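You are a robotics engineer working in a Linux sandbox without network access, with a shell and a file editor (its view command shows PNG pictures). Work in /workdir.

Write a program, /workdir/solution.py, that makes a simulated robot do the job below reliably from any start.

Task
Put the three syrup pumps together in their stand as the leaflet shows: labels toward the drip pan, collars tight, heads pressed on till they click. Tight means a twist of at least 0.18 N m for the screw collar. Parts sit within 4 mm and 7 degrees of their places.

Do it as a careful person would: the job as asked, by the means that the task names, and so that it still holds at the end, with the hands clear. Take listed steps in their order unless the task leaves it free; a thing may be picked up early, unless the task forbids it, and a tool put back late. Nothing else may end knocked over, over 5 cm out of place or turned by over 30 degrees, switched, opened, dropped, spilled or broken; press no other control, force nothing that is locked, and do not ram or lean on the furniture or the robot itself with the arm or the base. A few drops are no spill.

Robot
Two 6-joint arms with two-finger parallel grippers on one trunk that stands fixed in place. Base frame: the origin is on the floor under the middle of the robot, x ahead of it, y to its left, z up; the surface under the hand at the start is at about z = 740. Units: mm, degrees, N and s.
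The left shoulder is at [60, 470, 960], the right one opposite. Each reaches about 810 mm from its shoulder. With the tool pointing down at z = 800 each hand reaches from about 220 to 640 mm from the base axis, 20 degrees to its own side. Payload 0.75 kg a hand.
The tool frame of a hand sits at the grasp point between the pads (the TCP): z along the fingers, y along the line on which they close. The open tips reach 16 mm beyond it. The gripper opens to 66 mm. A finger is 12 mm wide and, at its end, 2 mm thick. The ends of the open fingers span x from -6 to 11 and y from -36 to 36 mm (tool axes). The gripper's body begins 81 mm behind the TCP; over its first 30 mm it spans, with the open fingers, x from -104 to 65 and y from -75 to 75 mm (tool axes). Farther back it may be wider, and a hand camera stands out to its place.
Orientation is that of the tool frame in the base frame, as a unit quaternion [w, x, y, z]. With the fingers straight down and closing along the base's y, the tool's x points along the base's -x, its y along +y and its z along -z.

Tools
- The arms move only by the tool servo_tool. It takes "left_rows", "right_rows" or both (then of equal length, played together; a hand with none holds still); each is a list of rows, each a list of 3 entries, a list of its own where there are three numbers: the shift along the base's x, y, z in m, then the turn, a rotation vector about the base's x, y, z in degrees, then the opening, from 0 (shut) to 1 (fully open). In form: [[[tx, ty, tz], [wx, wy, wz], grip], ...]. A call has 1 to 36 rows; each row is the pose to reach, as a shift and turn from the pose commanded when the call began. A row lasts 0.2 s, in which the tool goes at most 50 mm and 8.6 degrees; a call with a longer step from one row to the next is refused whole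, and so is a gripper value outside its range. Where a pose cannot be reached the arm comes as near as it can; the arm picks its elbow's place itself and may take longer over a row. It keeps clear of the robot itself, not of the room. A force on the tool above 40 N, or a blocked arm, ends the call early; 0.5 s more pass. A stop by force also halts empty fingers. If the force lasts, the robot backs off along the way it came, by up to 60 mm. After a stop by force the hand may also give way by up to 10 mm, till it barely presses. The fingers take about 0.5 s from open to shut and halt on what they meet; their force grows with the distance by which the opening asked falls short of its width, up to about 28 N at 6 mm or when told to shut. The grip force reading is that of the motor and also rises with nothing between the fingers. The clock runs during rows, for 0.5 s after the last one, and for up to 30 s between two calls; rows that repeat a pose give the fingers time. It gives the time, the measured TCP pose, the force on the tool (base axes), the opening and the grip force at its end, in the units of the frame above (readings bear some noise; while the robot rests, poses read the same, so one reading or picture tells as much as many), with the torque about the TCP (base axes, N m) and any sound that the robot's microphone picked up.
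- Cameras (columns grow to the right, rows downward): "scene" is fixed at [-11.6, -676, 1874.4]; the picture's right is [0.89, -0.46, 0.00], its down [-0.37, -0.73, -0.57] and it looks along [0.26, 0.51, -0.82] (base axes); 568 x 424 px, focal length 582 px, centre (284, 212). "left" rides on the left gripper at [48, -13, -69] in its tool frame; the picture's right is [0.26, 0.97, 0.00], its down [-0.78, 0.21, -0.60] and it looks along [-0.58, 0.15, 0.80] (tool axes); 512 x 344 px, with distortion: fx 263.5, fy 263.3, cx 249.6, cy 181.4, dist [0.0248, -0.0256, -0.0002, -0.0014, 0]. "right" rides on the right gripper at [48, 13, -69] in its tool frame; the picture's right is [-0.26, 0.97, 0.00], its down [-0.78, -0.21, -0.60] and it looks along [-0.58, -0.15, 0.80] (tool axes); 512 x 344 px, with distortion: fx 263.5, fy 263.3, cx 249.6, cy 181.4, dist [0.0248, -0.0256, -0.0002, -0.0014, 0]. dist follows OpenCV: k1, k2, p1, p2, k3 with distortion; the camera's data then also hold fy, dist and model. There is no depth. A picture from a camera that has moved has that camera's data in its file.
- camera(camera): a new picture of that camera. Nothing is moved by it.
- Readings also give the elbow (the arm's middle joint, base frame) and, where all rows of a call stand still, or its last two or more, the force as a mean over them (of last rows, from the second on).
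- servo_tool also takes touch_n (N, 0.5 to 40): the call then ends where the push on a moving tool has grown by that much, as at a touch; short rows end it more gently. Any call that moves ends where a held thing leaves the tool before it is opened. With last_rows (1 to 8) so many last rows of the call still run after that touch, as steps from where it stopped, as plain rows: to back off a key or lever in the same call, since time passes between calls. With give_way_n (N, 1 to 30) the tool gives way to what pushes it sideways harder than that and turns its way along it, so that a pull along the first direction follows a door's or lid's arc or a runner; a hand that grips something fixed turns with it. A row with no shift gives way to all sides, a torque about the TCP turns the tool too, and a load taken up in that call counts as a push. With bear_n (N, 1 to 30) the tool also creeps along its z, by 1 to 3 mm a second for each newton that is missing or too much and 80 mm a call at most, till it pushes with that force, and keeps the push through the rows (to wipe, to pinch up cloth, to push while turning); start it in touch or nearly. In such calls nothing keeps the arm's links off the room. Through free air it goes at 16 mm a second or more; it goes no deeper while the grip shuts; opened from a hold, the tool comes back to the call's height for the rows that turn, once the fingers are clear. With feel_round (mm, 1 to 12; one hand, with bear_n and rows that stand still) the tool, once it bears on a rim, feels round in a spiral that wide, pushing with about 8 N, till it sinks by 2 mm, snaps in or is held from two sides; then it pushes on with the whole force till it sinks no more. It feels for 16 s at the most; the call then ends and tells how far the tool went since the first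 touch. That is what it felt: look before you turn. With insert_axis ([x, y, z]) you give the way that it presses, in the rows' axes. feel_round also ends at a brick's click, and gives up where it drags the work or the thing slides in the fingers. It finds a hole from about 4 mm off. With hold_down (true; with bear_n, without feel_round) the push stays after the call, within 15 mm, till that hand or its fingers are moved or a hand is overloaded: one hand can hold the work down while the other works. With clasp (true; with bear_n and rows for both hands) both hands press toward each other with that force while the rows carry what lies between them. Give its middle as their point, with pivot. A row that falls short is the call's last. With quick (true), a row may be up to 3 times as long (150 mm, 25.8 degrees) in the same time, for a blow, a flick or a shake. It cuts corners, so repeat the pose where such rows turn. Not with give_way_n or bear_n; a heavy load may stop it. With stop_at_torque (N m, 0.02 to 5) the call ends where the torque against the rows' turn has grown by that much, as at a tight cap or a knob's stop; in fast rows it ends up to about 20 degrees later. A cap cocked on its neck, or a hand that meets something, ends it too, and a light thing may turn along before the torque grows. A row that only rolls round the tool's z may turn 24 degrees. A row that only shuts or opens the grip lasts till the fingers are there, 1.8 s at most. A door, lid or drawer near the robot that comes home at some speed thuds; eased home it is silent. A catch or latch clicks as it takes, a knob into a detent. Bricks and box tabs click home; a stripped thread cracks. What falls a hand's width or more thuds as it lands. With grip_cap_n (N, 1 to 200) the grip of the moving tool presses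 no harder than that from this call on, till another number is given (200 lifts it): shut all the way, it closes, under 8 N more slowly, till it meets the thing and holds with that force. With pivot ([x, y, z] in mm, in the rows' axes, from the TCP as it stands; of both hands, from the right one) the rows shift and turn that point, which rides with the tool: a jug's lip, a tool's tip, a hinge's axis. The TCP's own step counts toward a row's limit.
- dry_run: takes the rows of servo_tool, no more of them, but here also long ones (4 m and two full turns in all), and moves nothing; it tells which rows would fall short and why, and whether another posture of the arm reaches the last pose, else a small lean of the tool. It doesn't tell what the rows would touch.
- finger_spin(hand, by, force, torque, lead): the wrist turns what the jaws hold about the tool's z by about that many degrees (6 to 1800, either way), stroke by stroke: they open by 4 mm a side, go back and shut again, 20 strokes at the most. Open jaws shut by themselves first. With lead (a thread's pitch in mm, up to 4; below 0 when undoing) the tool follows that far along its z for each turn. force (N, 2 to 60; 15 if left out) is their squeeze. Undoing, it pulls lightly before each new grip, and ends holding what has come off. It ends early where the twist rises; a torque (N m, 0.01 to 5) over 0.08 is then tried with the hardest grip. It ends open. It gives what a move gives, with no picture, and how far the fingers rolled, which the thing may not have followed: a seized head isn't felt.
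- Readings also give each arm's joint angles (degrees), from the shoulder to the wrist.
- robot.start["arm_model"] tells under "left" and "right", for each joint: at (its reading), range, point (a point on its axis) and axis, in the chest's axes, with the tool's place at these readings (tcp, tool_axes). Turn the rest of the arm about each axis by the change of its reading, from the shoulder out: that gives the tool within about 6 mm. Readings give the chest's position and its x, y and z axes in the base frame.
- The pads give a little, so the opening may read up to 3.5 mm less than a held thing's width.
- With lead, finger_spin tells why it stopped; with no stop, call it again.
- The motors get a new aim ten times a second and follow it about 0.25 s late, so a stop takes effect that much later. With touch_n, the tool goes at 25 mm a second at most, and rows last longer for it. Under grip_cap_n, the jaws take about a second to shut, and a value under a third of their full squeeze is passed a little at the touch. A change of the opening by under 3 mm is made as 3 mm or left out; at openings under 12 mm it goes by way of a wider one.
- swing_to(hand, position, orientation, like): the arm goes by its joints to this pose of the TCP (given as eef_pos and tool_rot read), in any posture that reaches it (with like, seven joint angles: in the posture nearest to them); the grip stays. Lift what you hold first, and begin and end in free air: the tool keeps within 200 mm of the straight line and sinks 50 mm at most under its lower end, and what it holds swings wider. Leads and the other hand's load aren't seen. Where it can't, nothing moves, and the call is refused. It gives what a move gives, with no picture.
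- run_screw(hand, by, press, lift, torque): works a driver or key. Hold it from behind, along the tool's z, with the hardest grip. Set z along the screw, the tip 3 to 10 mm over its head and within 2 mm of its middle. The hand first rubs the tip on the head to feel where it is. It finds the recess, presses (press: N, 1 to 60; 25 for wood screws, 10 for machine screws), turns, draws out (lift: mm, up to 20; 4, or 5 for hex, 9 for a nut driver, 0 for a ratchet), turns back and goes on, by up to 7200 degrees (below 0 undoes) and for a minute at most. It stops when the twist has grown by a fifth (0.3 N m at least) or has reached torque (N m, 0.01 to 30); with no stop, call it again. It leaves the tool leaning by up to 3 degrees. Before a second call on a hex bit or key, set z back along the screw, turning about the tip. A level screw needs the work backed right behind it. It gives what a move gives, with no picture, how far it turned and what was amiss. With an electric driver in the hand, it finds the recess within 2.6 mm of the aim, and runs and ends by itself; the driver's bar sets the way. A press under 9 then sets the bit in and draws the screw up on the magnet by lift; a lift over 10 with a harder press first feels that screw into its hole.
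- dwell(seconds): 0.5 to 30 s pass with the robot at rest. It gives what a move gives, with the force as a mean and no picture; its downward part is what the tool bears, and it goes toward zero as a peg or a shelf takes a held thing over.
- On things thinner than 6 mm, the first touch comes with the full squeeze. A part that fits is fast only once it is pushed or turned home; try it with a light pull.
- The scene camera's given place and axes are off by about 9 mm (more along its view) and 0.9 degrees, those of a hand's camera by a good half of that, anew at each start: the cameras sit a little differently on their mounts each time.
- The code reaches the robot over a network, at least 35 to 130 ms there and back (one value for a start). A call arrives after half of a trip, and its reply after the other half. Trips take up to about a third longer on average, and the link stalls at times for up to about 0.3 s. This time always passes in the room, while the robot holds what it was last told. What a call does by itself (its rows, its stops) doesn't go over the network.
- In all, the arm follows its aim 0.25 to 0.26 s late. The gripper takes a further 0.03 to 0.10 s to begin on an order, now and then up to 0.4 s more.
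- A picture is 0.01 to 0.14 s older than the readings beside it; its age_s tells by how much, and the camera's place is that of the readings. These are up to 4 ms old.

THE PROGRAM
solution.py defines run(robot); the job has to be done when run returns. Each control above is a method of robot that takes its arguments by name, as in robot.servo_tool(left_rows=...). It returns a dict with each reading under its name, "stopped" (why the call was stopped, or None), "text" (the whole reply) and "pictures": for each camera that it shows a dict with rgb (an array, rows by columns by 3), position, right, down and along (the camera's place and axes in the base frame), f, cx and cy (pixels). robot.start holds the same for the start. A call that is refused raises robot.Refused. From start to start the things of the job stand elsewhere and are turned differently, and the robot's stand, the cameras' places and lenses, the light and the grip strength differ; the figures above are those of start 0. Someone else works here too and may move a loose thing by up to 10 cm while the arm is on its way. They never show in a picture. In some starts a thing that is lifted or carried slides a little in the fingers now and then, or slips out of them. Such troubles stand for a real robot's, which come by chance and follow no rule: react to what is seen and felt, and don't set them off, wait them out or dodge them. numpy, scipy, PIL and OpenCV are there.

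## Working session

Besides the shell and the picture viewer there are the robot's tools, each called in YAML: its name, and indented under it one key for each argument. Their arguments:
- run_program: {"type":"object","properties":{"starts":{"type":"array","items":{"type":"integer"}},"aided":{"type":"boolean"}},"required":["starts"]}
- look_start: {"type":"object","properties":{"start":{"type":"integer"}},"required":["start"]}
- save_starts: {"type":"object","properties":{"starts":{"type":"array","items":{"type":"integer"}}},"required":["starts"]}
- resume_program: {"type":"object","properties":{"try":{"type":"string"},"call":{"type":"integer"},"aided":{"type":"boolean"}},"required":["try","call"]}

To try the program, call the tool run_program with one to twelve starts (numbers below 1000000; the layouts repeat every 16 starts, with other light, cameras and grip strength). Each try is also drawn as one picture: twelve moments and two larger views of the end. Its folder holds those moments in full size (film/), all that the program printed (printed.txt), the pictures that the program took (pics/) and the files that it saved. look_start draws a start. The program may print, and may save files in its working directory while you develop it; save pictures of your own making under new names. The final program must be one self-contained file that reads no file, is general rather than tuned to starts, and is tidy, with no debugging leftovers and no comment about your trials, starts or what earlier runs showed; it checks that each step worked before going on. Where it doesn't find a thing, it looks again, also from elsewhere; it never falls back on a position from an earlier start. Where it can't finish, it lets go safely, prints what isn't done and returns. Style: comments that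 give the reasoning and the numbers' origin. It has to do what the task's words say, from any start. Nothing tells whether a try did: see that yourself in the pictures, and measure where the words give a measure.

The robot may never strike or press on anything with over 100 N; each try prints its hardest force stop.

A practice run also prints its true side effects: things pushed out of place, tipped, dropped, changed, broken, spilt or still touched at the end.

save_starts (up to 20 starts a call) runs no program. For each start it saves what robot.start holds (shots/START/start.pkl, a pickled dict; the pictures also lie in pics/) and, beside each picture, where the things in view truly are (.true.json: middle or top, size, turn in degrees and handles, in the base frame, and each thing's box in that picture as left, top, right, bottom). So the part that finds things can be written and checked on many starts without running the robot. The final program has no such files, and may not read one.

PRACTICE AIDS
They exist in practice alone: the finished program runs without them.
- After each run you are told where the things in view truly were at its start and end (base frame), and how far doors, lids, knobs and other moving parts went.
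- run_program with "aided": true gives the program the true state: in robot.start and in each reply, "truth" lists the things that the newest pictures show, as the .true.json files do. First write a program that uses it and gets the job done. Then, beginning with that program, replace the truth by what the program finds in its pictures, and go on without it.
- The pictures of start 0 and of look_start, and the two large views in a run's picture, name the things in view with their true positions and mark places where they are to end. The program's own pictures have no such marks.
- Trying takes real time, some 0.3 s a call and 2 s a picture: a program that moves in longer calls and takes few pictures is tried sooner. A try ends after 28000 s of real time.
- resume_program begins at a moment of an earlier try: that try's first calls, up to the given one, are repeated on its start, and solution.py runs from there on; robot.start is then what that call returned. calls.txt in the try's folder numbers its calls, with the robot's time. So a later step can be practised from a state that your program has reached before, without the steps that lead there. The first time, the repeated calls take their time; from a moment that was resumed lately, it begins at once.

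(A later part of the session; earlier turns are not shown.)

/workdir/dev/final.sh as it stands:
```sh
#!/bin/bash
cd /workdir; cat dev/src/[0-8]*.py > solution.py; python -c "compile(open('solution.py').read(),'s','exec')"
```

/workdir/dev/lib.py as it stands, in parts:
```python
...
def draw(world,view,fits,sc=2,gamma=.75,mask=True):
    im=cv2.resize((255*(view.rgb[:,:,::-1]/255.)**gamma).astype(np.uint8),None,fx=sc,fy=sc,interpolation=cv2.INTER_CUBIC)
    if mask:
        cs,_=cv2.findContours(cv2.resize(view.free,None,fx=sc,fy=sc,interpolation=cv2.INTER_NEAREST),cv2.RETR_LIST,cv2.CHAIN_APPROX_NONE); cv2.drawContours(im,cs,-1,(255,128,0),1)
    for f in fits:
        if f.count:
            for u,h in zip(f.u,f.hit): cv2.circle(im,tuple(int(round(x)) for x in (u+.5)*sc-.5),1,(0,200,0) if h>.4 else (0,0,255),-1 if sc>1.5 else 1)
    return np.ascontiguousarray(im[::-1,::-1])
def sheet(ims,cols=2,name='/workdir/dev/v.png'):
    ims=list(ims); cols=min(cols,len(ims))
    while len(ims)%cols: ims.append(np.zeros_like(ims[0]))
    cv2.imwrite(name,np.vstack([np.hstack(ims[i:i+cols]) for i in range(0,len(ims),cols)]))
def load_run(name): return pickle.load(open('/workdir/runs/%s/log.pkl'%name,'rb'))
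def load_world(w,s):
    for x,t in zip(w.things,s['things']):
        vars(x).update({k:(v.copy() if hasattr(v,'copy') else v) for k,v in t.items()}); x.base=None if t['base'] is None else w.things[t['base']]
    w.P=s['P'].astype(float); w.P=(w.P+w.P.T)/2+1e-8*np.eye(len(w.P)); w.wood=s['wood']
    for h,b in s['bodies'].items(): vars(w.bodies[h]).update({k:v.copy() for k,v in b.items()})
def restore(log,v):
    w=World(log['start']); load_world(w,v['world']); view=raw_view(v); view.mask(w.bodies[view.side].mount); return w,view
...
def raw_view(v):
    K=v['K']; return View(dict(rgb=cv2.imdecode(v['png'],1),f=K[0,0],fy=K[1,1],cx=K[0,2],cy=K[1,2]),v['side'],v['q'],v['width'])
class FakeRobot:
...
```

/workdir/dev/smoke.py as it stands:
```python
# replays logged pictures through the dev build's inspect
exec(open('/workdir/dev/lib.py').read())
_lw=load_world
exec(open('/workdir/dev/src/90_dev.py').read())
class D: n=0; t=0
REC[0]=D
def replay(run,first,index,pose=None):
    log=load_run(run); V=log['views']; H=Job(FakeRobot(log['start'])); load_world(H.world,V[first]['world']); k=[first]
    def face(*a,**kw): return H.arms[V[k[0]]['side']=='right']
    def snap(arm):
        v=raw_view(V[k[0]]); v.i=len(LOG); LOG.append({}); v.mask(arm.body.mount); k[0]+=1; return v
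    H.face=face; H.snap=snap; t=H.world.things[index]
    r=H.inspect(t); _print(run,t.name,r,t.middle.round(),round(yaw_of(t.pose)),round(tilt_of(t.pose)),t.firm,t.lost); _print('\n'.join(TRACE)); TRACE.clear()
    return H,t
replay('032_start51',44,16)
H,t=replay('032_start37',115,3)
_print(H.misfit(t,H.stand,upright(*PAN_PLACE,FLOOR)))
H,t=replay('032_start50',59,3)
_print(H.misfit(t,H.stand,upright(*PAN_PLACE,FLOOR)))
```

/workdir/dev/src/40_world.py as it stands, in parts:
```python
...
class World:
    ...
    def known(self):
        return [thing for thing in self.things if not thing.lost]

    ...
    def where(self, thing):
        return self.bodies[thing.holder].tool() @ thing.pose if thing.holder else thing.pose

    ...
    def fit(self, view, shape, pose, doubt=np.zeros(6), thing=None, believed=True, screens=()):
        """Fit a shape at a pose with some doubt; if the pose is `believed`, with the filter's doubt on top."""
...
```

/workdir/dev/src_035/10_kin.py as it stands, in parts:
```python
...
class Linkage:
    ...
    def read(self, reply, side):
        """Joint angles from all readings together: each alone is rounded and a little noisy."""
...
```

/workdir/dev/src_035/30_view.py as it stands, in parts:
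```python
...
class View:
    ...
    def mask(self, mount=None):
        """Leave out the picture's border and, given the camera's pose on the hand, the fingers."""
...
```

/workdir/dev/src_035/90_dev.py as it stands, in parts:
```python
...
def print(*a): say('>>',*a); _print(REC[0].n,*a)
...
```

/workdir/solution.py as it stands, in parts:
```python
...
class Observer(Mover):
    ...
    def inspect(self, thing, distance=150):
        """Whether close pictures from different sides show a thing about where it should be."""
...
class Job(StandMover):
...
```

```bash
cd /workdir/runs; cat 03[3-5]_start*/printed.txt | sed -E 's/^[0-9]+ //; s/row [0-9]+/row N/' | grep -v "^twist\|^calls\|is tight at\|clicked on" | cut -c1-110 | sort | uniq -c | sort -rn | head -40; grep "stand" 0[23]*_start*/printed.txt | cut -c1-200; grep -h "is not where\|has been moved" 0[23]*_start*/printed.txt | sed -E 's/^[0-9]+ //' | sort | uniq -c
```

```text
     35 done
     12 trying again: hook: the held thing left the tool
      9 trying again: the collar seems out of reach
      6 
      5 trying again: the pan seems out of reach
      5 trying again: the head seems out of reach
      5 trying again: stopped in row N (left hand): the held thing left the tool; the commanded pose is now the measur
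      4 trying again: the molasses does not go in
      4 trying again: the fingers did not close on the pump
      4 trying again: the collar is out of reach
      4 trying again: the collar is not where it was
      4 the collar has been moved
      4   File "solution.py", line 2491, in g
      4     try: r=f(s,*a,**k)
      4            ~^^^^^^^^^^
      3 trying again: the pan is out of reach
      3 trying again: the fingers did not close on the head
      2 ution.py", line 2124, in persist
      2 trying again: the pan is not where it was
      2 trying again: the grate does not go in
      2 ring
      2 on.py", line 2514, in g
      2 TypeError: can't multiply sequence by non-int of type 'numpy.bool'
      2 AttributeError: 'NoneType' object has no attribute 'pose'
      2 AttributeError: 'NoneType' object has no attribute 'fast' and no __dict__ for setting new attributes
      2   File "solution.py", line 2382, in <lambda>
      2   File "solution.py", line 2365, in press_on
      2   File "solution.py", line 2336, in tighten
      2   File "solution.py", line 2305, in <lambda>
      2   File "solution.py", line 2240, in bring
      2   File "solution.py", line 1780, in plan
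      2     try: ok=f()
      2     stops = self.free_poses(thing, rests + [lying] * (thing.kind == 'pump' and tilt_of(lying) < 45))
      2     steps += [(f'{b.name} head', lambda b=b: self.press_on(self.on(b, 'pump'))) for b in bottles[::-1]]
      2     return self.fit('head', pump, [upright(0, 0, HEAD_ON - NECK + FLANGE, yaw_of(inv(pump.pose) @ self.stand.p
      2     return _bring(s,thing,base,seats,n)
      2     if step():
      2     if self.persist(lambda: self.tighten(self.on(bottle, 'collar'), bottle), list, 2):
      2     cost, arm, grip, target = self.plan(thing, goals, rise)
      2     collar.fast = self.on(bottle, 'pump').fast = True
028_start0/printed.txt:562 the stand has been moved
028_start0/printed.txt:701 trying again: the stand is nowhere to be seen
028_start0/printed.txt:785 trying again: the stand is nowhere to be seen
028_start0/printed.txt:869 trying again: the stand is nowhere to be seen
028_start0/printed.txt:953 trying again: the stand is nowhere to be seen
028_start0/printed.txt:1037 trying again: the stand is nowhere to be seen
028_start0/printed.txt:1121 trying again: the stand is nowhere to be seen
028_start0/printed.txt:1205 trying again: the stand is nowhere to be seen
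029_start18/printed.txt:1007 the stand has been moved
029_start18/printed.txt:1048 the stand has been moved
030_start33/printed.txt:743 the stand has been moved
030_start33/printed.txt:824 trying again: the stand is nowhere to be seen
030_start33/printed.txt:951 trying again: the stand is nowhere to be seen
032_start38/printed.txt:    return self.fit('head', pump, [upright(0, 0, HEAD_ON - NECK + FLANGE, yaw_of(inv(pump.pose) @ self.stand.pose))])
032_start45/printed.txt:    return self.fit('head', pump, [upright(0, 0, HEAD_ON - NECK + FLANGE, yaw_of(inv(pump.pose) @ self.stand.pose))])
032_start45/printed.txt:    return self.fit('head', pump, [upright(0, 0, HEAD_ON - NECK + FLANGE, yaw_of(inv(pump.pose) @ self.stand.pose))])
032_start45/printed.txt:    return self.fit('head', pump, [upright(0, 0, HEAD_ON - NECK + FLANGE, yaw_of(inv(pump.pose) @ self.stand.pose))])
033_start45/printed.txt:    return self.fit('head', pump, [upright(0, 0, HEAD_ON - NECK + FLANGE, yaw_of(inv(pump.pose) @ self.stand.pose))])
033_start45/printed.txt:    return self.fit('head', pump, [upright(0, 0, HEAD_ON - NECK + FLANGE, yaw_of(inv(pump.pose) @ self.stand.pose))])
033_start63/printed.txt:394 the stand has been moved
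034_start82/printed.txt:188 trying again: the fingers did not close on the stand
      9 the collar has been moved
      2 the head has been moved
      1 the molasses has been moved
      2 the mustard has been moved
      2 the pan has been moved
      5 the stand has been moved
      7 trying again: the collar is not where it was
      5 trying again: the head is not where it was
      1 trying again: the honey is not where it was
      5 trying again: the molasses is not where it was
      4 trying again: the mustard is not where it was
      2 trying again: the pan is not where it was
```

```bash
cd /workdir/runs; grep -c "out of reach" 03[34]_start*/printed.txt | grep -v ":0"; cat ../dev/tr.sh; ../dev/tr.sh 033_start63 365 430 | cut -c1-190; cd ../dev; python - <<'E'
exec(open('lib.py').read())
for r in ('033_start63','030_start33','029_start18','028_start0'):
    log=load_run(r); last=None
    out=[]
    for v in log['views']:
        t=next((t for t in v['truth'] if t['name']=='pump stand'),None)
        if t:
            p=np.r_[t['centre'][:2],t['yaw']]
            if last is None or np.abs(p-last).max()>6: out.append((v['n'],*p.round())); last=p
    print(r,[tuple(int(x) for x in o) for o in out])
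E
```

```text
033_start57/printed.txt:2
033_start66/printed.txt:2
034_start45/printed.txt:1
034_start52/printed.txt:11
034_start61/printed.txt:2
034_start82/printed.txt:2
#!/bin/bash
# tr.sh RUN from to [all]
awk -v a=$2 -v b=$3 '$1>=a && $1<=b' /workdir/runs/$1/trace.txt | grep -vE "${4:-^$}" | grep -vE 'checkpoint|reach_for|^ *[0-9]+ +-> True|^ *[0-9]+ +inspect' | sed -E 's/ +/ /g' | cut -c1-150
 366 see 97 r pump14:0.43? mola7:0.59? coll12*:1.02
 370 height collar12 -> 20.93
 372 see 98 r pump14:1.22 mola7:0.46? coll12*:0.99
 376 height collar12 -> 14.23
 378 see 99 r pump14:0.66? mola7:0.86 coll12*:0.74
 384 height collar12 -> 11.77
 386 see 100 r pump14:1.23 mola7:0.43? coll12*:0.65?
 386 >> trying again: the collar has shifted in the fingers
 386 withdraw
 390 see 101 r coll12*:0.57?
 392 see 102 r coll12*:0.56?
 392 measure stand0 [0.68 0.68 0.66] False [0. 0. 0. 0. 0. 0.] firm
 394 see 103 r coll12*:0.92
 394 measure stand0 [0.73 0.72 0.74] False [0. 0. 0. 0. 0. 0.] firm
 394 recognise stand0 [<<run_path>.View object at 0x7fbaed2a5c70> <<run_path>.View object at 0x7fbaed2a44b0> <<run_path>.View object at 0x7fbaed2a4190
 394 find stand 0.61<287 29 748 y-173 t0> 0.58<402 44 755 y-173 t1> 0.55<352 38 752 y-173 t3> 0.46<359 -23 754 y6 t3> 0.42<280 29 741 y-171 t1>
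 394 -> False
 394 -> False
 394 >> the stand has been moved
 394 seek stand0
 409 discover [stand0] [6] [[ 63.35 -253.28] [641.8 325.18]] [740.00 750.00]
 409 find stand 0.88<352 38 749 y7 t0> 0.73<345 98 749 y-173 t0> 0.60<427 47 748 y6 t2> 0.55<374 42 748 y-172 t6> 0.54<282 30 751 y-173 t7>
 413 see 110 r coll12*:0.46?
 415 see 111 r coll12*:0.50?
 415 measure stand0 [0.72 0.73 0.73 0.63] False [0. 0. 0. 0. 0. 0.] 
 418 see 112 r coll12*:0.47?
 418 measure stand0 [0.72 0.72 0.72 0.68] False [0. 0. 0. 0. 0. 0.] 
 418 recognise stand0 [<<run_path>.View object at 0x7fbaefd531b0> <<run_path>.View object at 0x7fbaefd51810> <<run_path>.View object at 0x7fbaefd53e30
 418 find stand 0.52<360 -27 754 y7 t4> 0.50<297 32 750 y8 t2> 0.49<287 31 752 y-173 t4> 0.46<366 41 759 y-172 t5> 0.44<280 30 729 y-173 t1>
 418 -> False
 418 -> False
 420 see 113 r coll12*:0.59?
 422 see 114 r coll12*:0.50?
 422 measure stand0 [0.58 0.6 0.61 0.74] False [0. 0. 0. 0. 0. 0.] 
 425 see 115 r coll12*:0.46?
 425 measure stand0 [0.66 0.65 0.63 0.64] False [0. 0. 0. 0. 0. 0.] 
 425 recognise stand0 [<<run_path>.View object at 0x7fbaefd53e30> <<run_path>.View object at 0x7fbaefd531b0> <<run_path>.View object at 0x7fbaed2a6e90
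 425 find stand 0.80<351 37 750 y6 t0> 0.69<429 47 753 y6 t1> 0.65<278 28 749 y7 t3> 0.64<343 100 747 y-172 t3> 0.58<343 100 749 y-172 t1>
 425 -> False
 425 -> False
033_start63 [(3, 384, 34, 6), (84, 348, 38, 7)]
030_start33 [(3, 462, 74, -179), (86, 353, 62, -164), (908, 334, 68, -173), (910, 326, 67, -179)]
029_start18 [(3, 452, 103, 16), (87, 390, 40, 89), (629, 394, 26, 90), (1002, 396, 33, 89), (1044, 401, 50, 87), (1088, 402, 61, 86)]
028_start0 [(3, 418, 73, 177), (68, 366, 91, 178)]
```

```bash
cd /workdir/dev; sed '/^replay(.032_start51/,$d' smoke.py > sm2.py; cat >> sm2.py <<'E'
replay('033_start63',101,0)
replay('033_start63',113,0)
E
python sm2.py | cut -c1-200; grep -h -B1 -A1 "out of reach" ../runs/034_start61/printed.txt ../runs/034_start82/printed.txt | cut -c1-150; ./tr.sh 034_start82 150 260 ' see ' | head -60
```

```text
033_start63 stand False [353.  36. 767.] 7 0 False True
   0 inspect stand0
   0    see 0 r coll12*:0.57?
   0    see 1 r coll12*:0.47?
   0  measure stand0 [0.71 0.72 0.68] False [0. 0. 0. 0. 0. 0.] firm
   0    see 2 r coll12*:0.30?
   0  measure stand0 [0.74 0.73 0.73] False [0. 0. 0. 0. 0. 0.] firm
   0  recognise stand0 [<__main__.View object at 0x7fae3ab21400> <__main__.View object at 0x7fae3ad96d50> <__main__.View object at 0x7fae3ad96c10>]
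   0   find stand 0.56<352 38 755 y-173 t0> 0.55<404 44 755 y-173 t0> 0.55<287 30 748 y-172 t1> 0.48<283 29 738 y-172 t2> 0.45<360 -23 754 y6 t3>
   0   -> False
   0  -> False
033_start63 stand False [345.  98. 766.] -173 0 False True
   0 inspect stand0
   0    see 3 r coll12*:0.58?
   0    see 4 r coll12*:0.57?
   0  measure stand0 [0.54 0.6  0.6  0.72] False [0. 0. 0. 0. 0. 0.] 
   0    see 5 r coll12*:0.40?
   0  measure stand0 [0.65 0.63 0.63 0.7 ] False [0. 0. 0. 0. 0. 0.] 
   0  recognise stand0 [<__main__.View object at 0x7fae3ad93230> <__main__.View object at 0x7fae3ad93360> <__main__.View object at 0x7fae3aae5c70>]
   0   find stand 0.79<351 37 749 y6 t0> 0.66<343 100 746 y-172 t3> 0.64<275 27 749 y7 t3> 0.62<429 47 742 y6 t2> 0.62<343 99 747 y-172 t2>
   0   -> False
   0  -> False
679 twist 0.07 [0.   0.08 0.19 0.21 0.25 0.29]
685 trying again: the collar seems out of reach
698 trying again: the collar is out of reach
708 the collar has been moved
--
867 trying again: the fingers did not close on the head
879 trying again: the head seems out of reach
960 trying again: the head seems out of reach
1065 done
 170 discover [molasses7] [60] [[200 -500] [740 680]] [740.00 750.00]
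 170 find molasses 0.86<357 505 745 y143 t0> 0.84<357 505 745 y143 t0> 0.57<318 539 773 y52 t87> 0.56<233 -202 774 y-4 t92> 0.51<322 539 772 y53 t88>
 175 measure molasses7 [0.86 0.84 0.84 0. ] True [-0.1 -1.6 4.5 -0.2 0.1 -0.7] firm
 175 discover [] [60] [[200 -500] [740 680]] [740.00 750.00]
 175 best_slide -> [[-60. -60. 75.] []]
 175 slide stand0 [-60. -60. 75.]
 175 take left stand0 21
 188 -> False
 188 >> trying again: the fingers did not close on the stand
 188 withdraw
 195 measure stand0 [0.89 0.89 0. ] True [ 0.4 -0.6 -0.3 -0.2 -0. -0.2] firm
 195 best_slide -> [[-60. -60. 75.] []]
 195 slide stand0 [-60. -60. 75.]
 195 take left stand0 21
 206 let_go left
 213 measure stand0 [0.92 0. ] True [-9.3 -5.2 0.1 -0. -0. -7.8] firm
 213 -> [-60. -60. 75.]
 213 best_slide -> [[0. 0. 0.] []]
 213 hemmed_in -> []
 213 STEP honey bottle t=668
 213 fit honey stand0 [<-78 30 8 y0 t0>]
 213 find_label honey5
 218 plan honey5 -> [1.62 left 361 0]
 218 take left honey5 361
 229 insert left stand0 <-78 30 8 y0 t0>
 240 height honey5 -> 25.02
 240 height honey5 -> 25.02
 249 height honey5 -> 24.56
 249 height honey5 -> 24.56
 258 height honey5 -> 24.61
 258 height honey5 -> 24.61
```

```bash
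cd /workdir/dev; cat > h4.py <<'E'
exec(open('/workdir/dev/lib.py').read())
log=load_run('033_start63'); V=log['views']; ims=[]
for i in (100,101,102,103):
    w,view=restore(log,V[min(i,101)]); view=raw_view(V[i]); view.mask(w.bodies[view.side].mount)
    F=[w.fit(view,t.shape,w.where(t),thing=t) for t in w.known() if t.kind in('stand','bottle') or t.holder]
    print(i,[('%.2f/%.2f'%(f.grade,f.seen)) for f in F]); ims.append(draw(w,view,F,sc=1.5))
sheet(ims)
E
python h4.py; ./tr.sh 033_start63 425 560 ' see ' | head -50; tail -3 ../runs/033_start63/printed.txt
```

```text
100 ['0.00/0.00', '0.00/0.00', '0.00/0.00', '0.52/0.29', '0.65/0.61']
101 ['0.85/0.42', '0.35/0.20', '0.63/0.15', '0.64/0.47', '0.55/0.70']
102 ['0.63/0.49', '0.28/0.13', '0.43/0.55', '0.84/0.34', '0.45/1.00']
103 ['0.58/0.53', '0.54/0.23', '0.59/0.57', '0.64/0.36', '0.35/0.18']
 425 measure stand0 [0.66 0.65 0.63 0.64] False [0. 0. 0. 0. 0. 0.] 
 425 recognise stand0 [<<run_path>.View object at 0x7fbaefd53e30> <<run_path>.View object at 0x7fbaefd531b0> <<run_path>.View object at 0x7fbaed2a6e90
 425 find stand 0.80<351 37 750 y6 t0> 0.69<429 47 753 y6 t1> 0.65<278 28 749 y7 t3> 0.64<343 100 747 y-172 t3> 0.58<343 100 749 y-172 t1>
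 425 -> False
 425 -> False
 441 discover [stand0] [6] [[ 3.35 -313.28] [701.8 385.18]] [740.00 750.00 760.00 773.00]
 441 find stand 0.94<352 38 749 y6 t0> 0.93<352 38 749 y6 t0> 0.77<345 98 749 y-173 t0> 0.67<428 47 748 y7 t2> 0.50<352 39 744 y-173 t8>
 441 put_aside right
 441 put_down right <330 -289 767 y180 t90>
 446 let_go right
 453 measure collar12 [0.28 0.57 0. ] False [0. 0. 0. 0. 0. 0.] 
 455 measure collar12 [0.34 0.57 0. ] False [0. 0. 0. 0. 0. 0.] 
 455 recognise collar12 [<<run_path>.View object at 0x7fbaefd53b10> <<run_path>.View object at 0x7fbaefd51590> <<run_path>.View object at 0x7fbaed2a53
 455 find collar 0.88<340 -256 769 y61 t177> 0.70<340 -255 750 y179 t7> 0.55<333 -256 768 y86 t109> 0.54<339 -244 762 y-21 t57> 0.51<338 -251 766 y20 
 455 plan collar15 -> [4.74 right 219 9]
 455 take right collar15 219
 465 insert right molasses7 <0 0 83 y-90 t0>
 472 height collar15 -> 7.64
 481 height collar15 -> 1.33
 481 let_go right molasses7 <0 0 83 y-90 t0>
 488 measure collar15 [0.98 0. ] True [-0.9 -1.2 0.8 0.1 -0.6 -1.3] firm
 488 tie collar15 [1.44 0.72 0.62 0. ] 
 488 tighten collar15 molasses7
 547 >> twist 0.07 [0. 0.13 0.2 0.24 0.28]
 553 measure collar15 [1.1 0. ] True [-1.6 -0. -0.8 -0.1 -1.7 -0.5] firm
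 553 tie collar15 [1.61 0.18 1.7 0. ] 
 553 STEP mustard collar t=1350
 553 fit collar mustard6 [12] 2
 553 plan collar12 -> [17.99 right 670 <326 -242 767 y29 t90>]
 553 take right collar12 670
770 twist 0.07 [0.   0.16 0.3  0.36]
905 done
calls 905 pics 196 cpu 283 t 2071.5
```

View /workdir/dev/v.png

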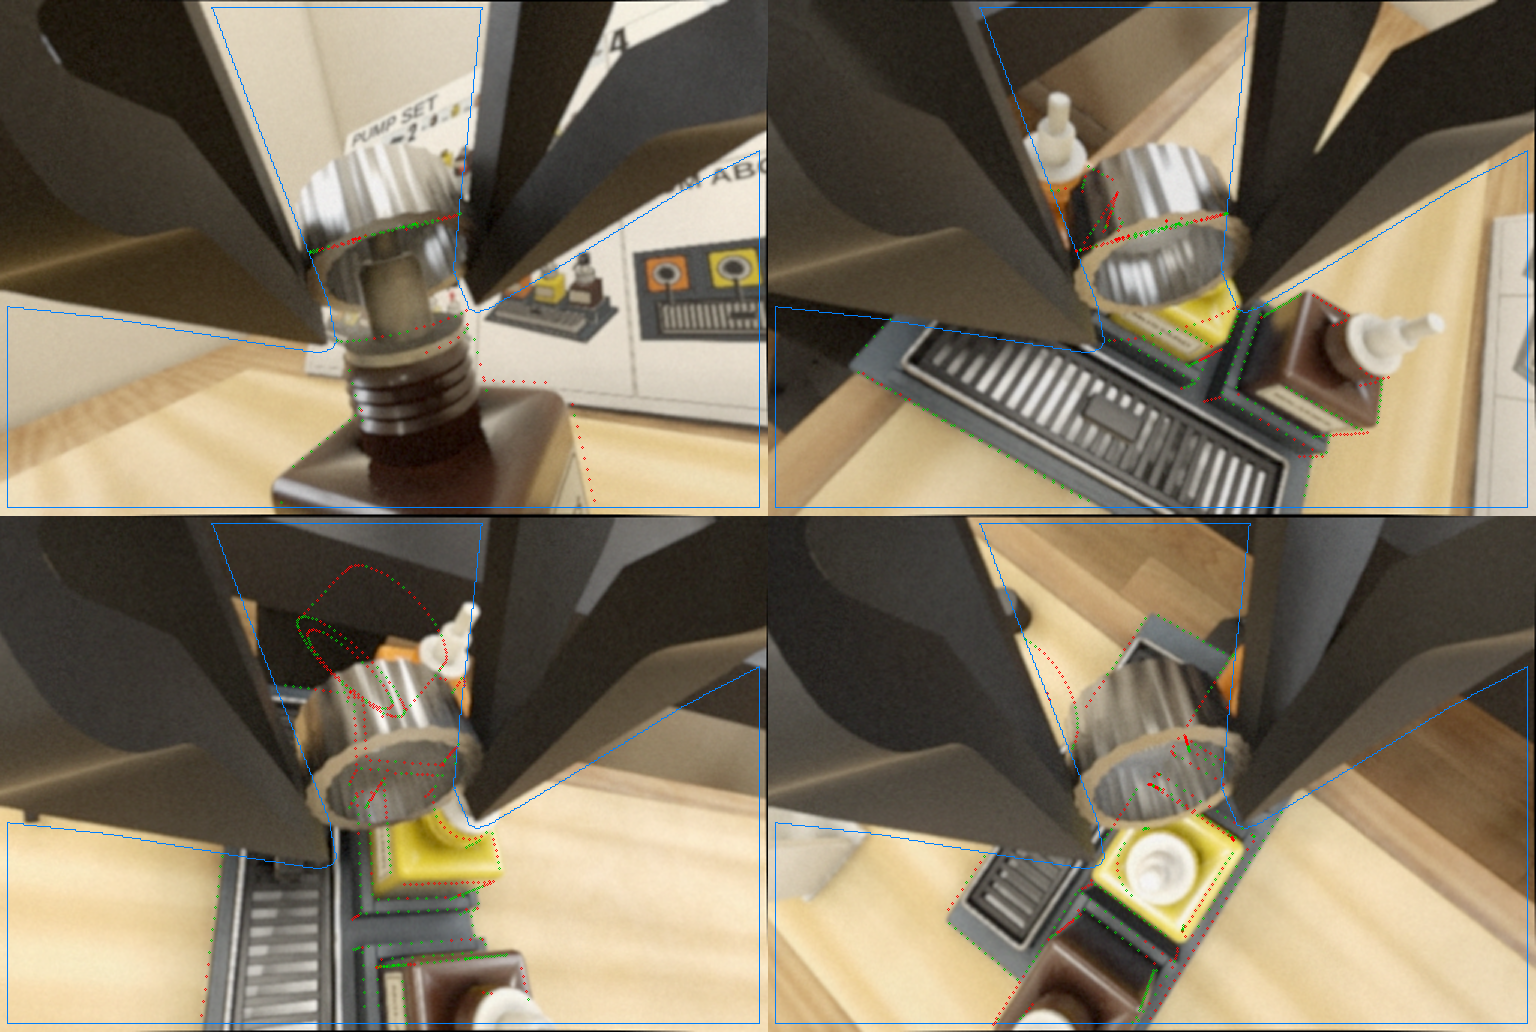

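```bash
cd /workdir/dev; grep -n "arm.parked +\|bool(arm.held)" src_033/72_look.py src_034/72_look.py src/72_look.py; ./final.sh; diff solution_035.py ../solution.py
```

```text
src_033/72_look.py:33:        cost += arm.parked + 5 * bool(arm.held)
src_034/72_look.py:33:        cost += arm.parked + 5 * bool(arm.held)
src/72_look.py:33:        cost += arm.parked + 5 * bool(arm.held)
905c905,907
<         propped = any(other.shape.distance(app(inv(other.pose), foot)) < 6 for other in self.in_place()
---
>         # It may lie on top of another thing, or bridge a hollow in one.
>         below = [foot, (*foot[:2], height)]
>         propped = any(other.shape.distance(app(inv(other.pose), below)).min() < 6 for other in self.in_place()
```

```bash
cd /workdir; grep -n "arm.parked" runs/033_start63/solution.py | head; grep -n -A6 "def face" runs/033_start63/solution.py; cd dev; cat > h5.py <<'E'
exec(open('/workdir/dev/lib.py').read())
log=load_run('033_start63'); V=log['views']; H=Job(FakeRobot(log['start'])); load_world(H.world,V[101]['world'])
H.arms[1].held=H.world.things[12]; H.arms[1].width=H.arms[1].opening=35; H.arms[0].parked=True
def travel(arm,pose,floor=0): print('would use',arm.side)
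H.travel=travel
class Stop(Exception): pass
n=[0]
def snap(arm):
    raise Stop
H.snap=snap
try: H.inspect(H.stand)
except Stop: pass
E
python h5.py
```

```text
1464:        arm.parked = False
1469:        if not arm.parked:
1471:            arm.parked = True
1526:        cost += arm.parked + 5 * bool(arm.held)
2143:                if not arm.parked:
1541:    def face(self, points, distance, earlier, arms=None, **wishes):
1542-        """Bring the handiest camera to a vantage; gives its arm, or None if there is no vantage."""
1543-        options = [(*self.vantage(arm, points, distance, earlier[-3:], **wishes), arm) for arm in arms or self.arms]
1544-        _, pose, sight, arm = min(options, key=lambda option: option[0])
1545-        if pose is None:
1546-            return None
1547-        earlier.append(sight)
would use left
```

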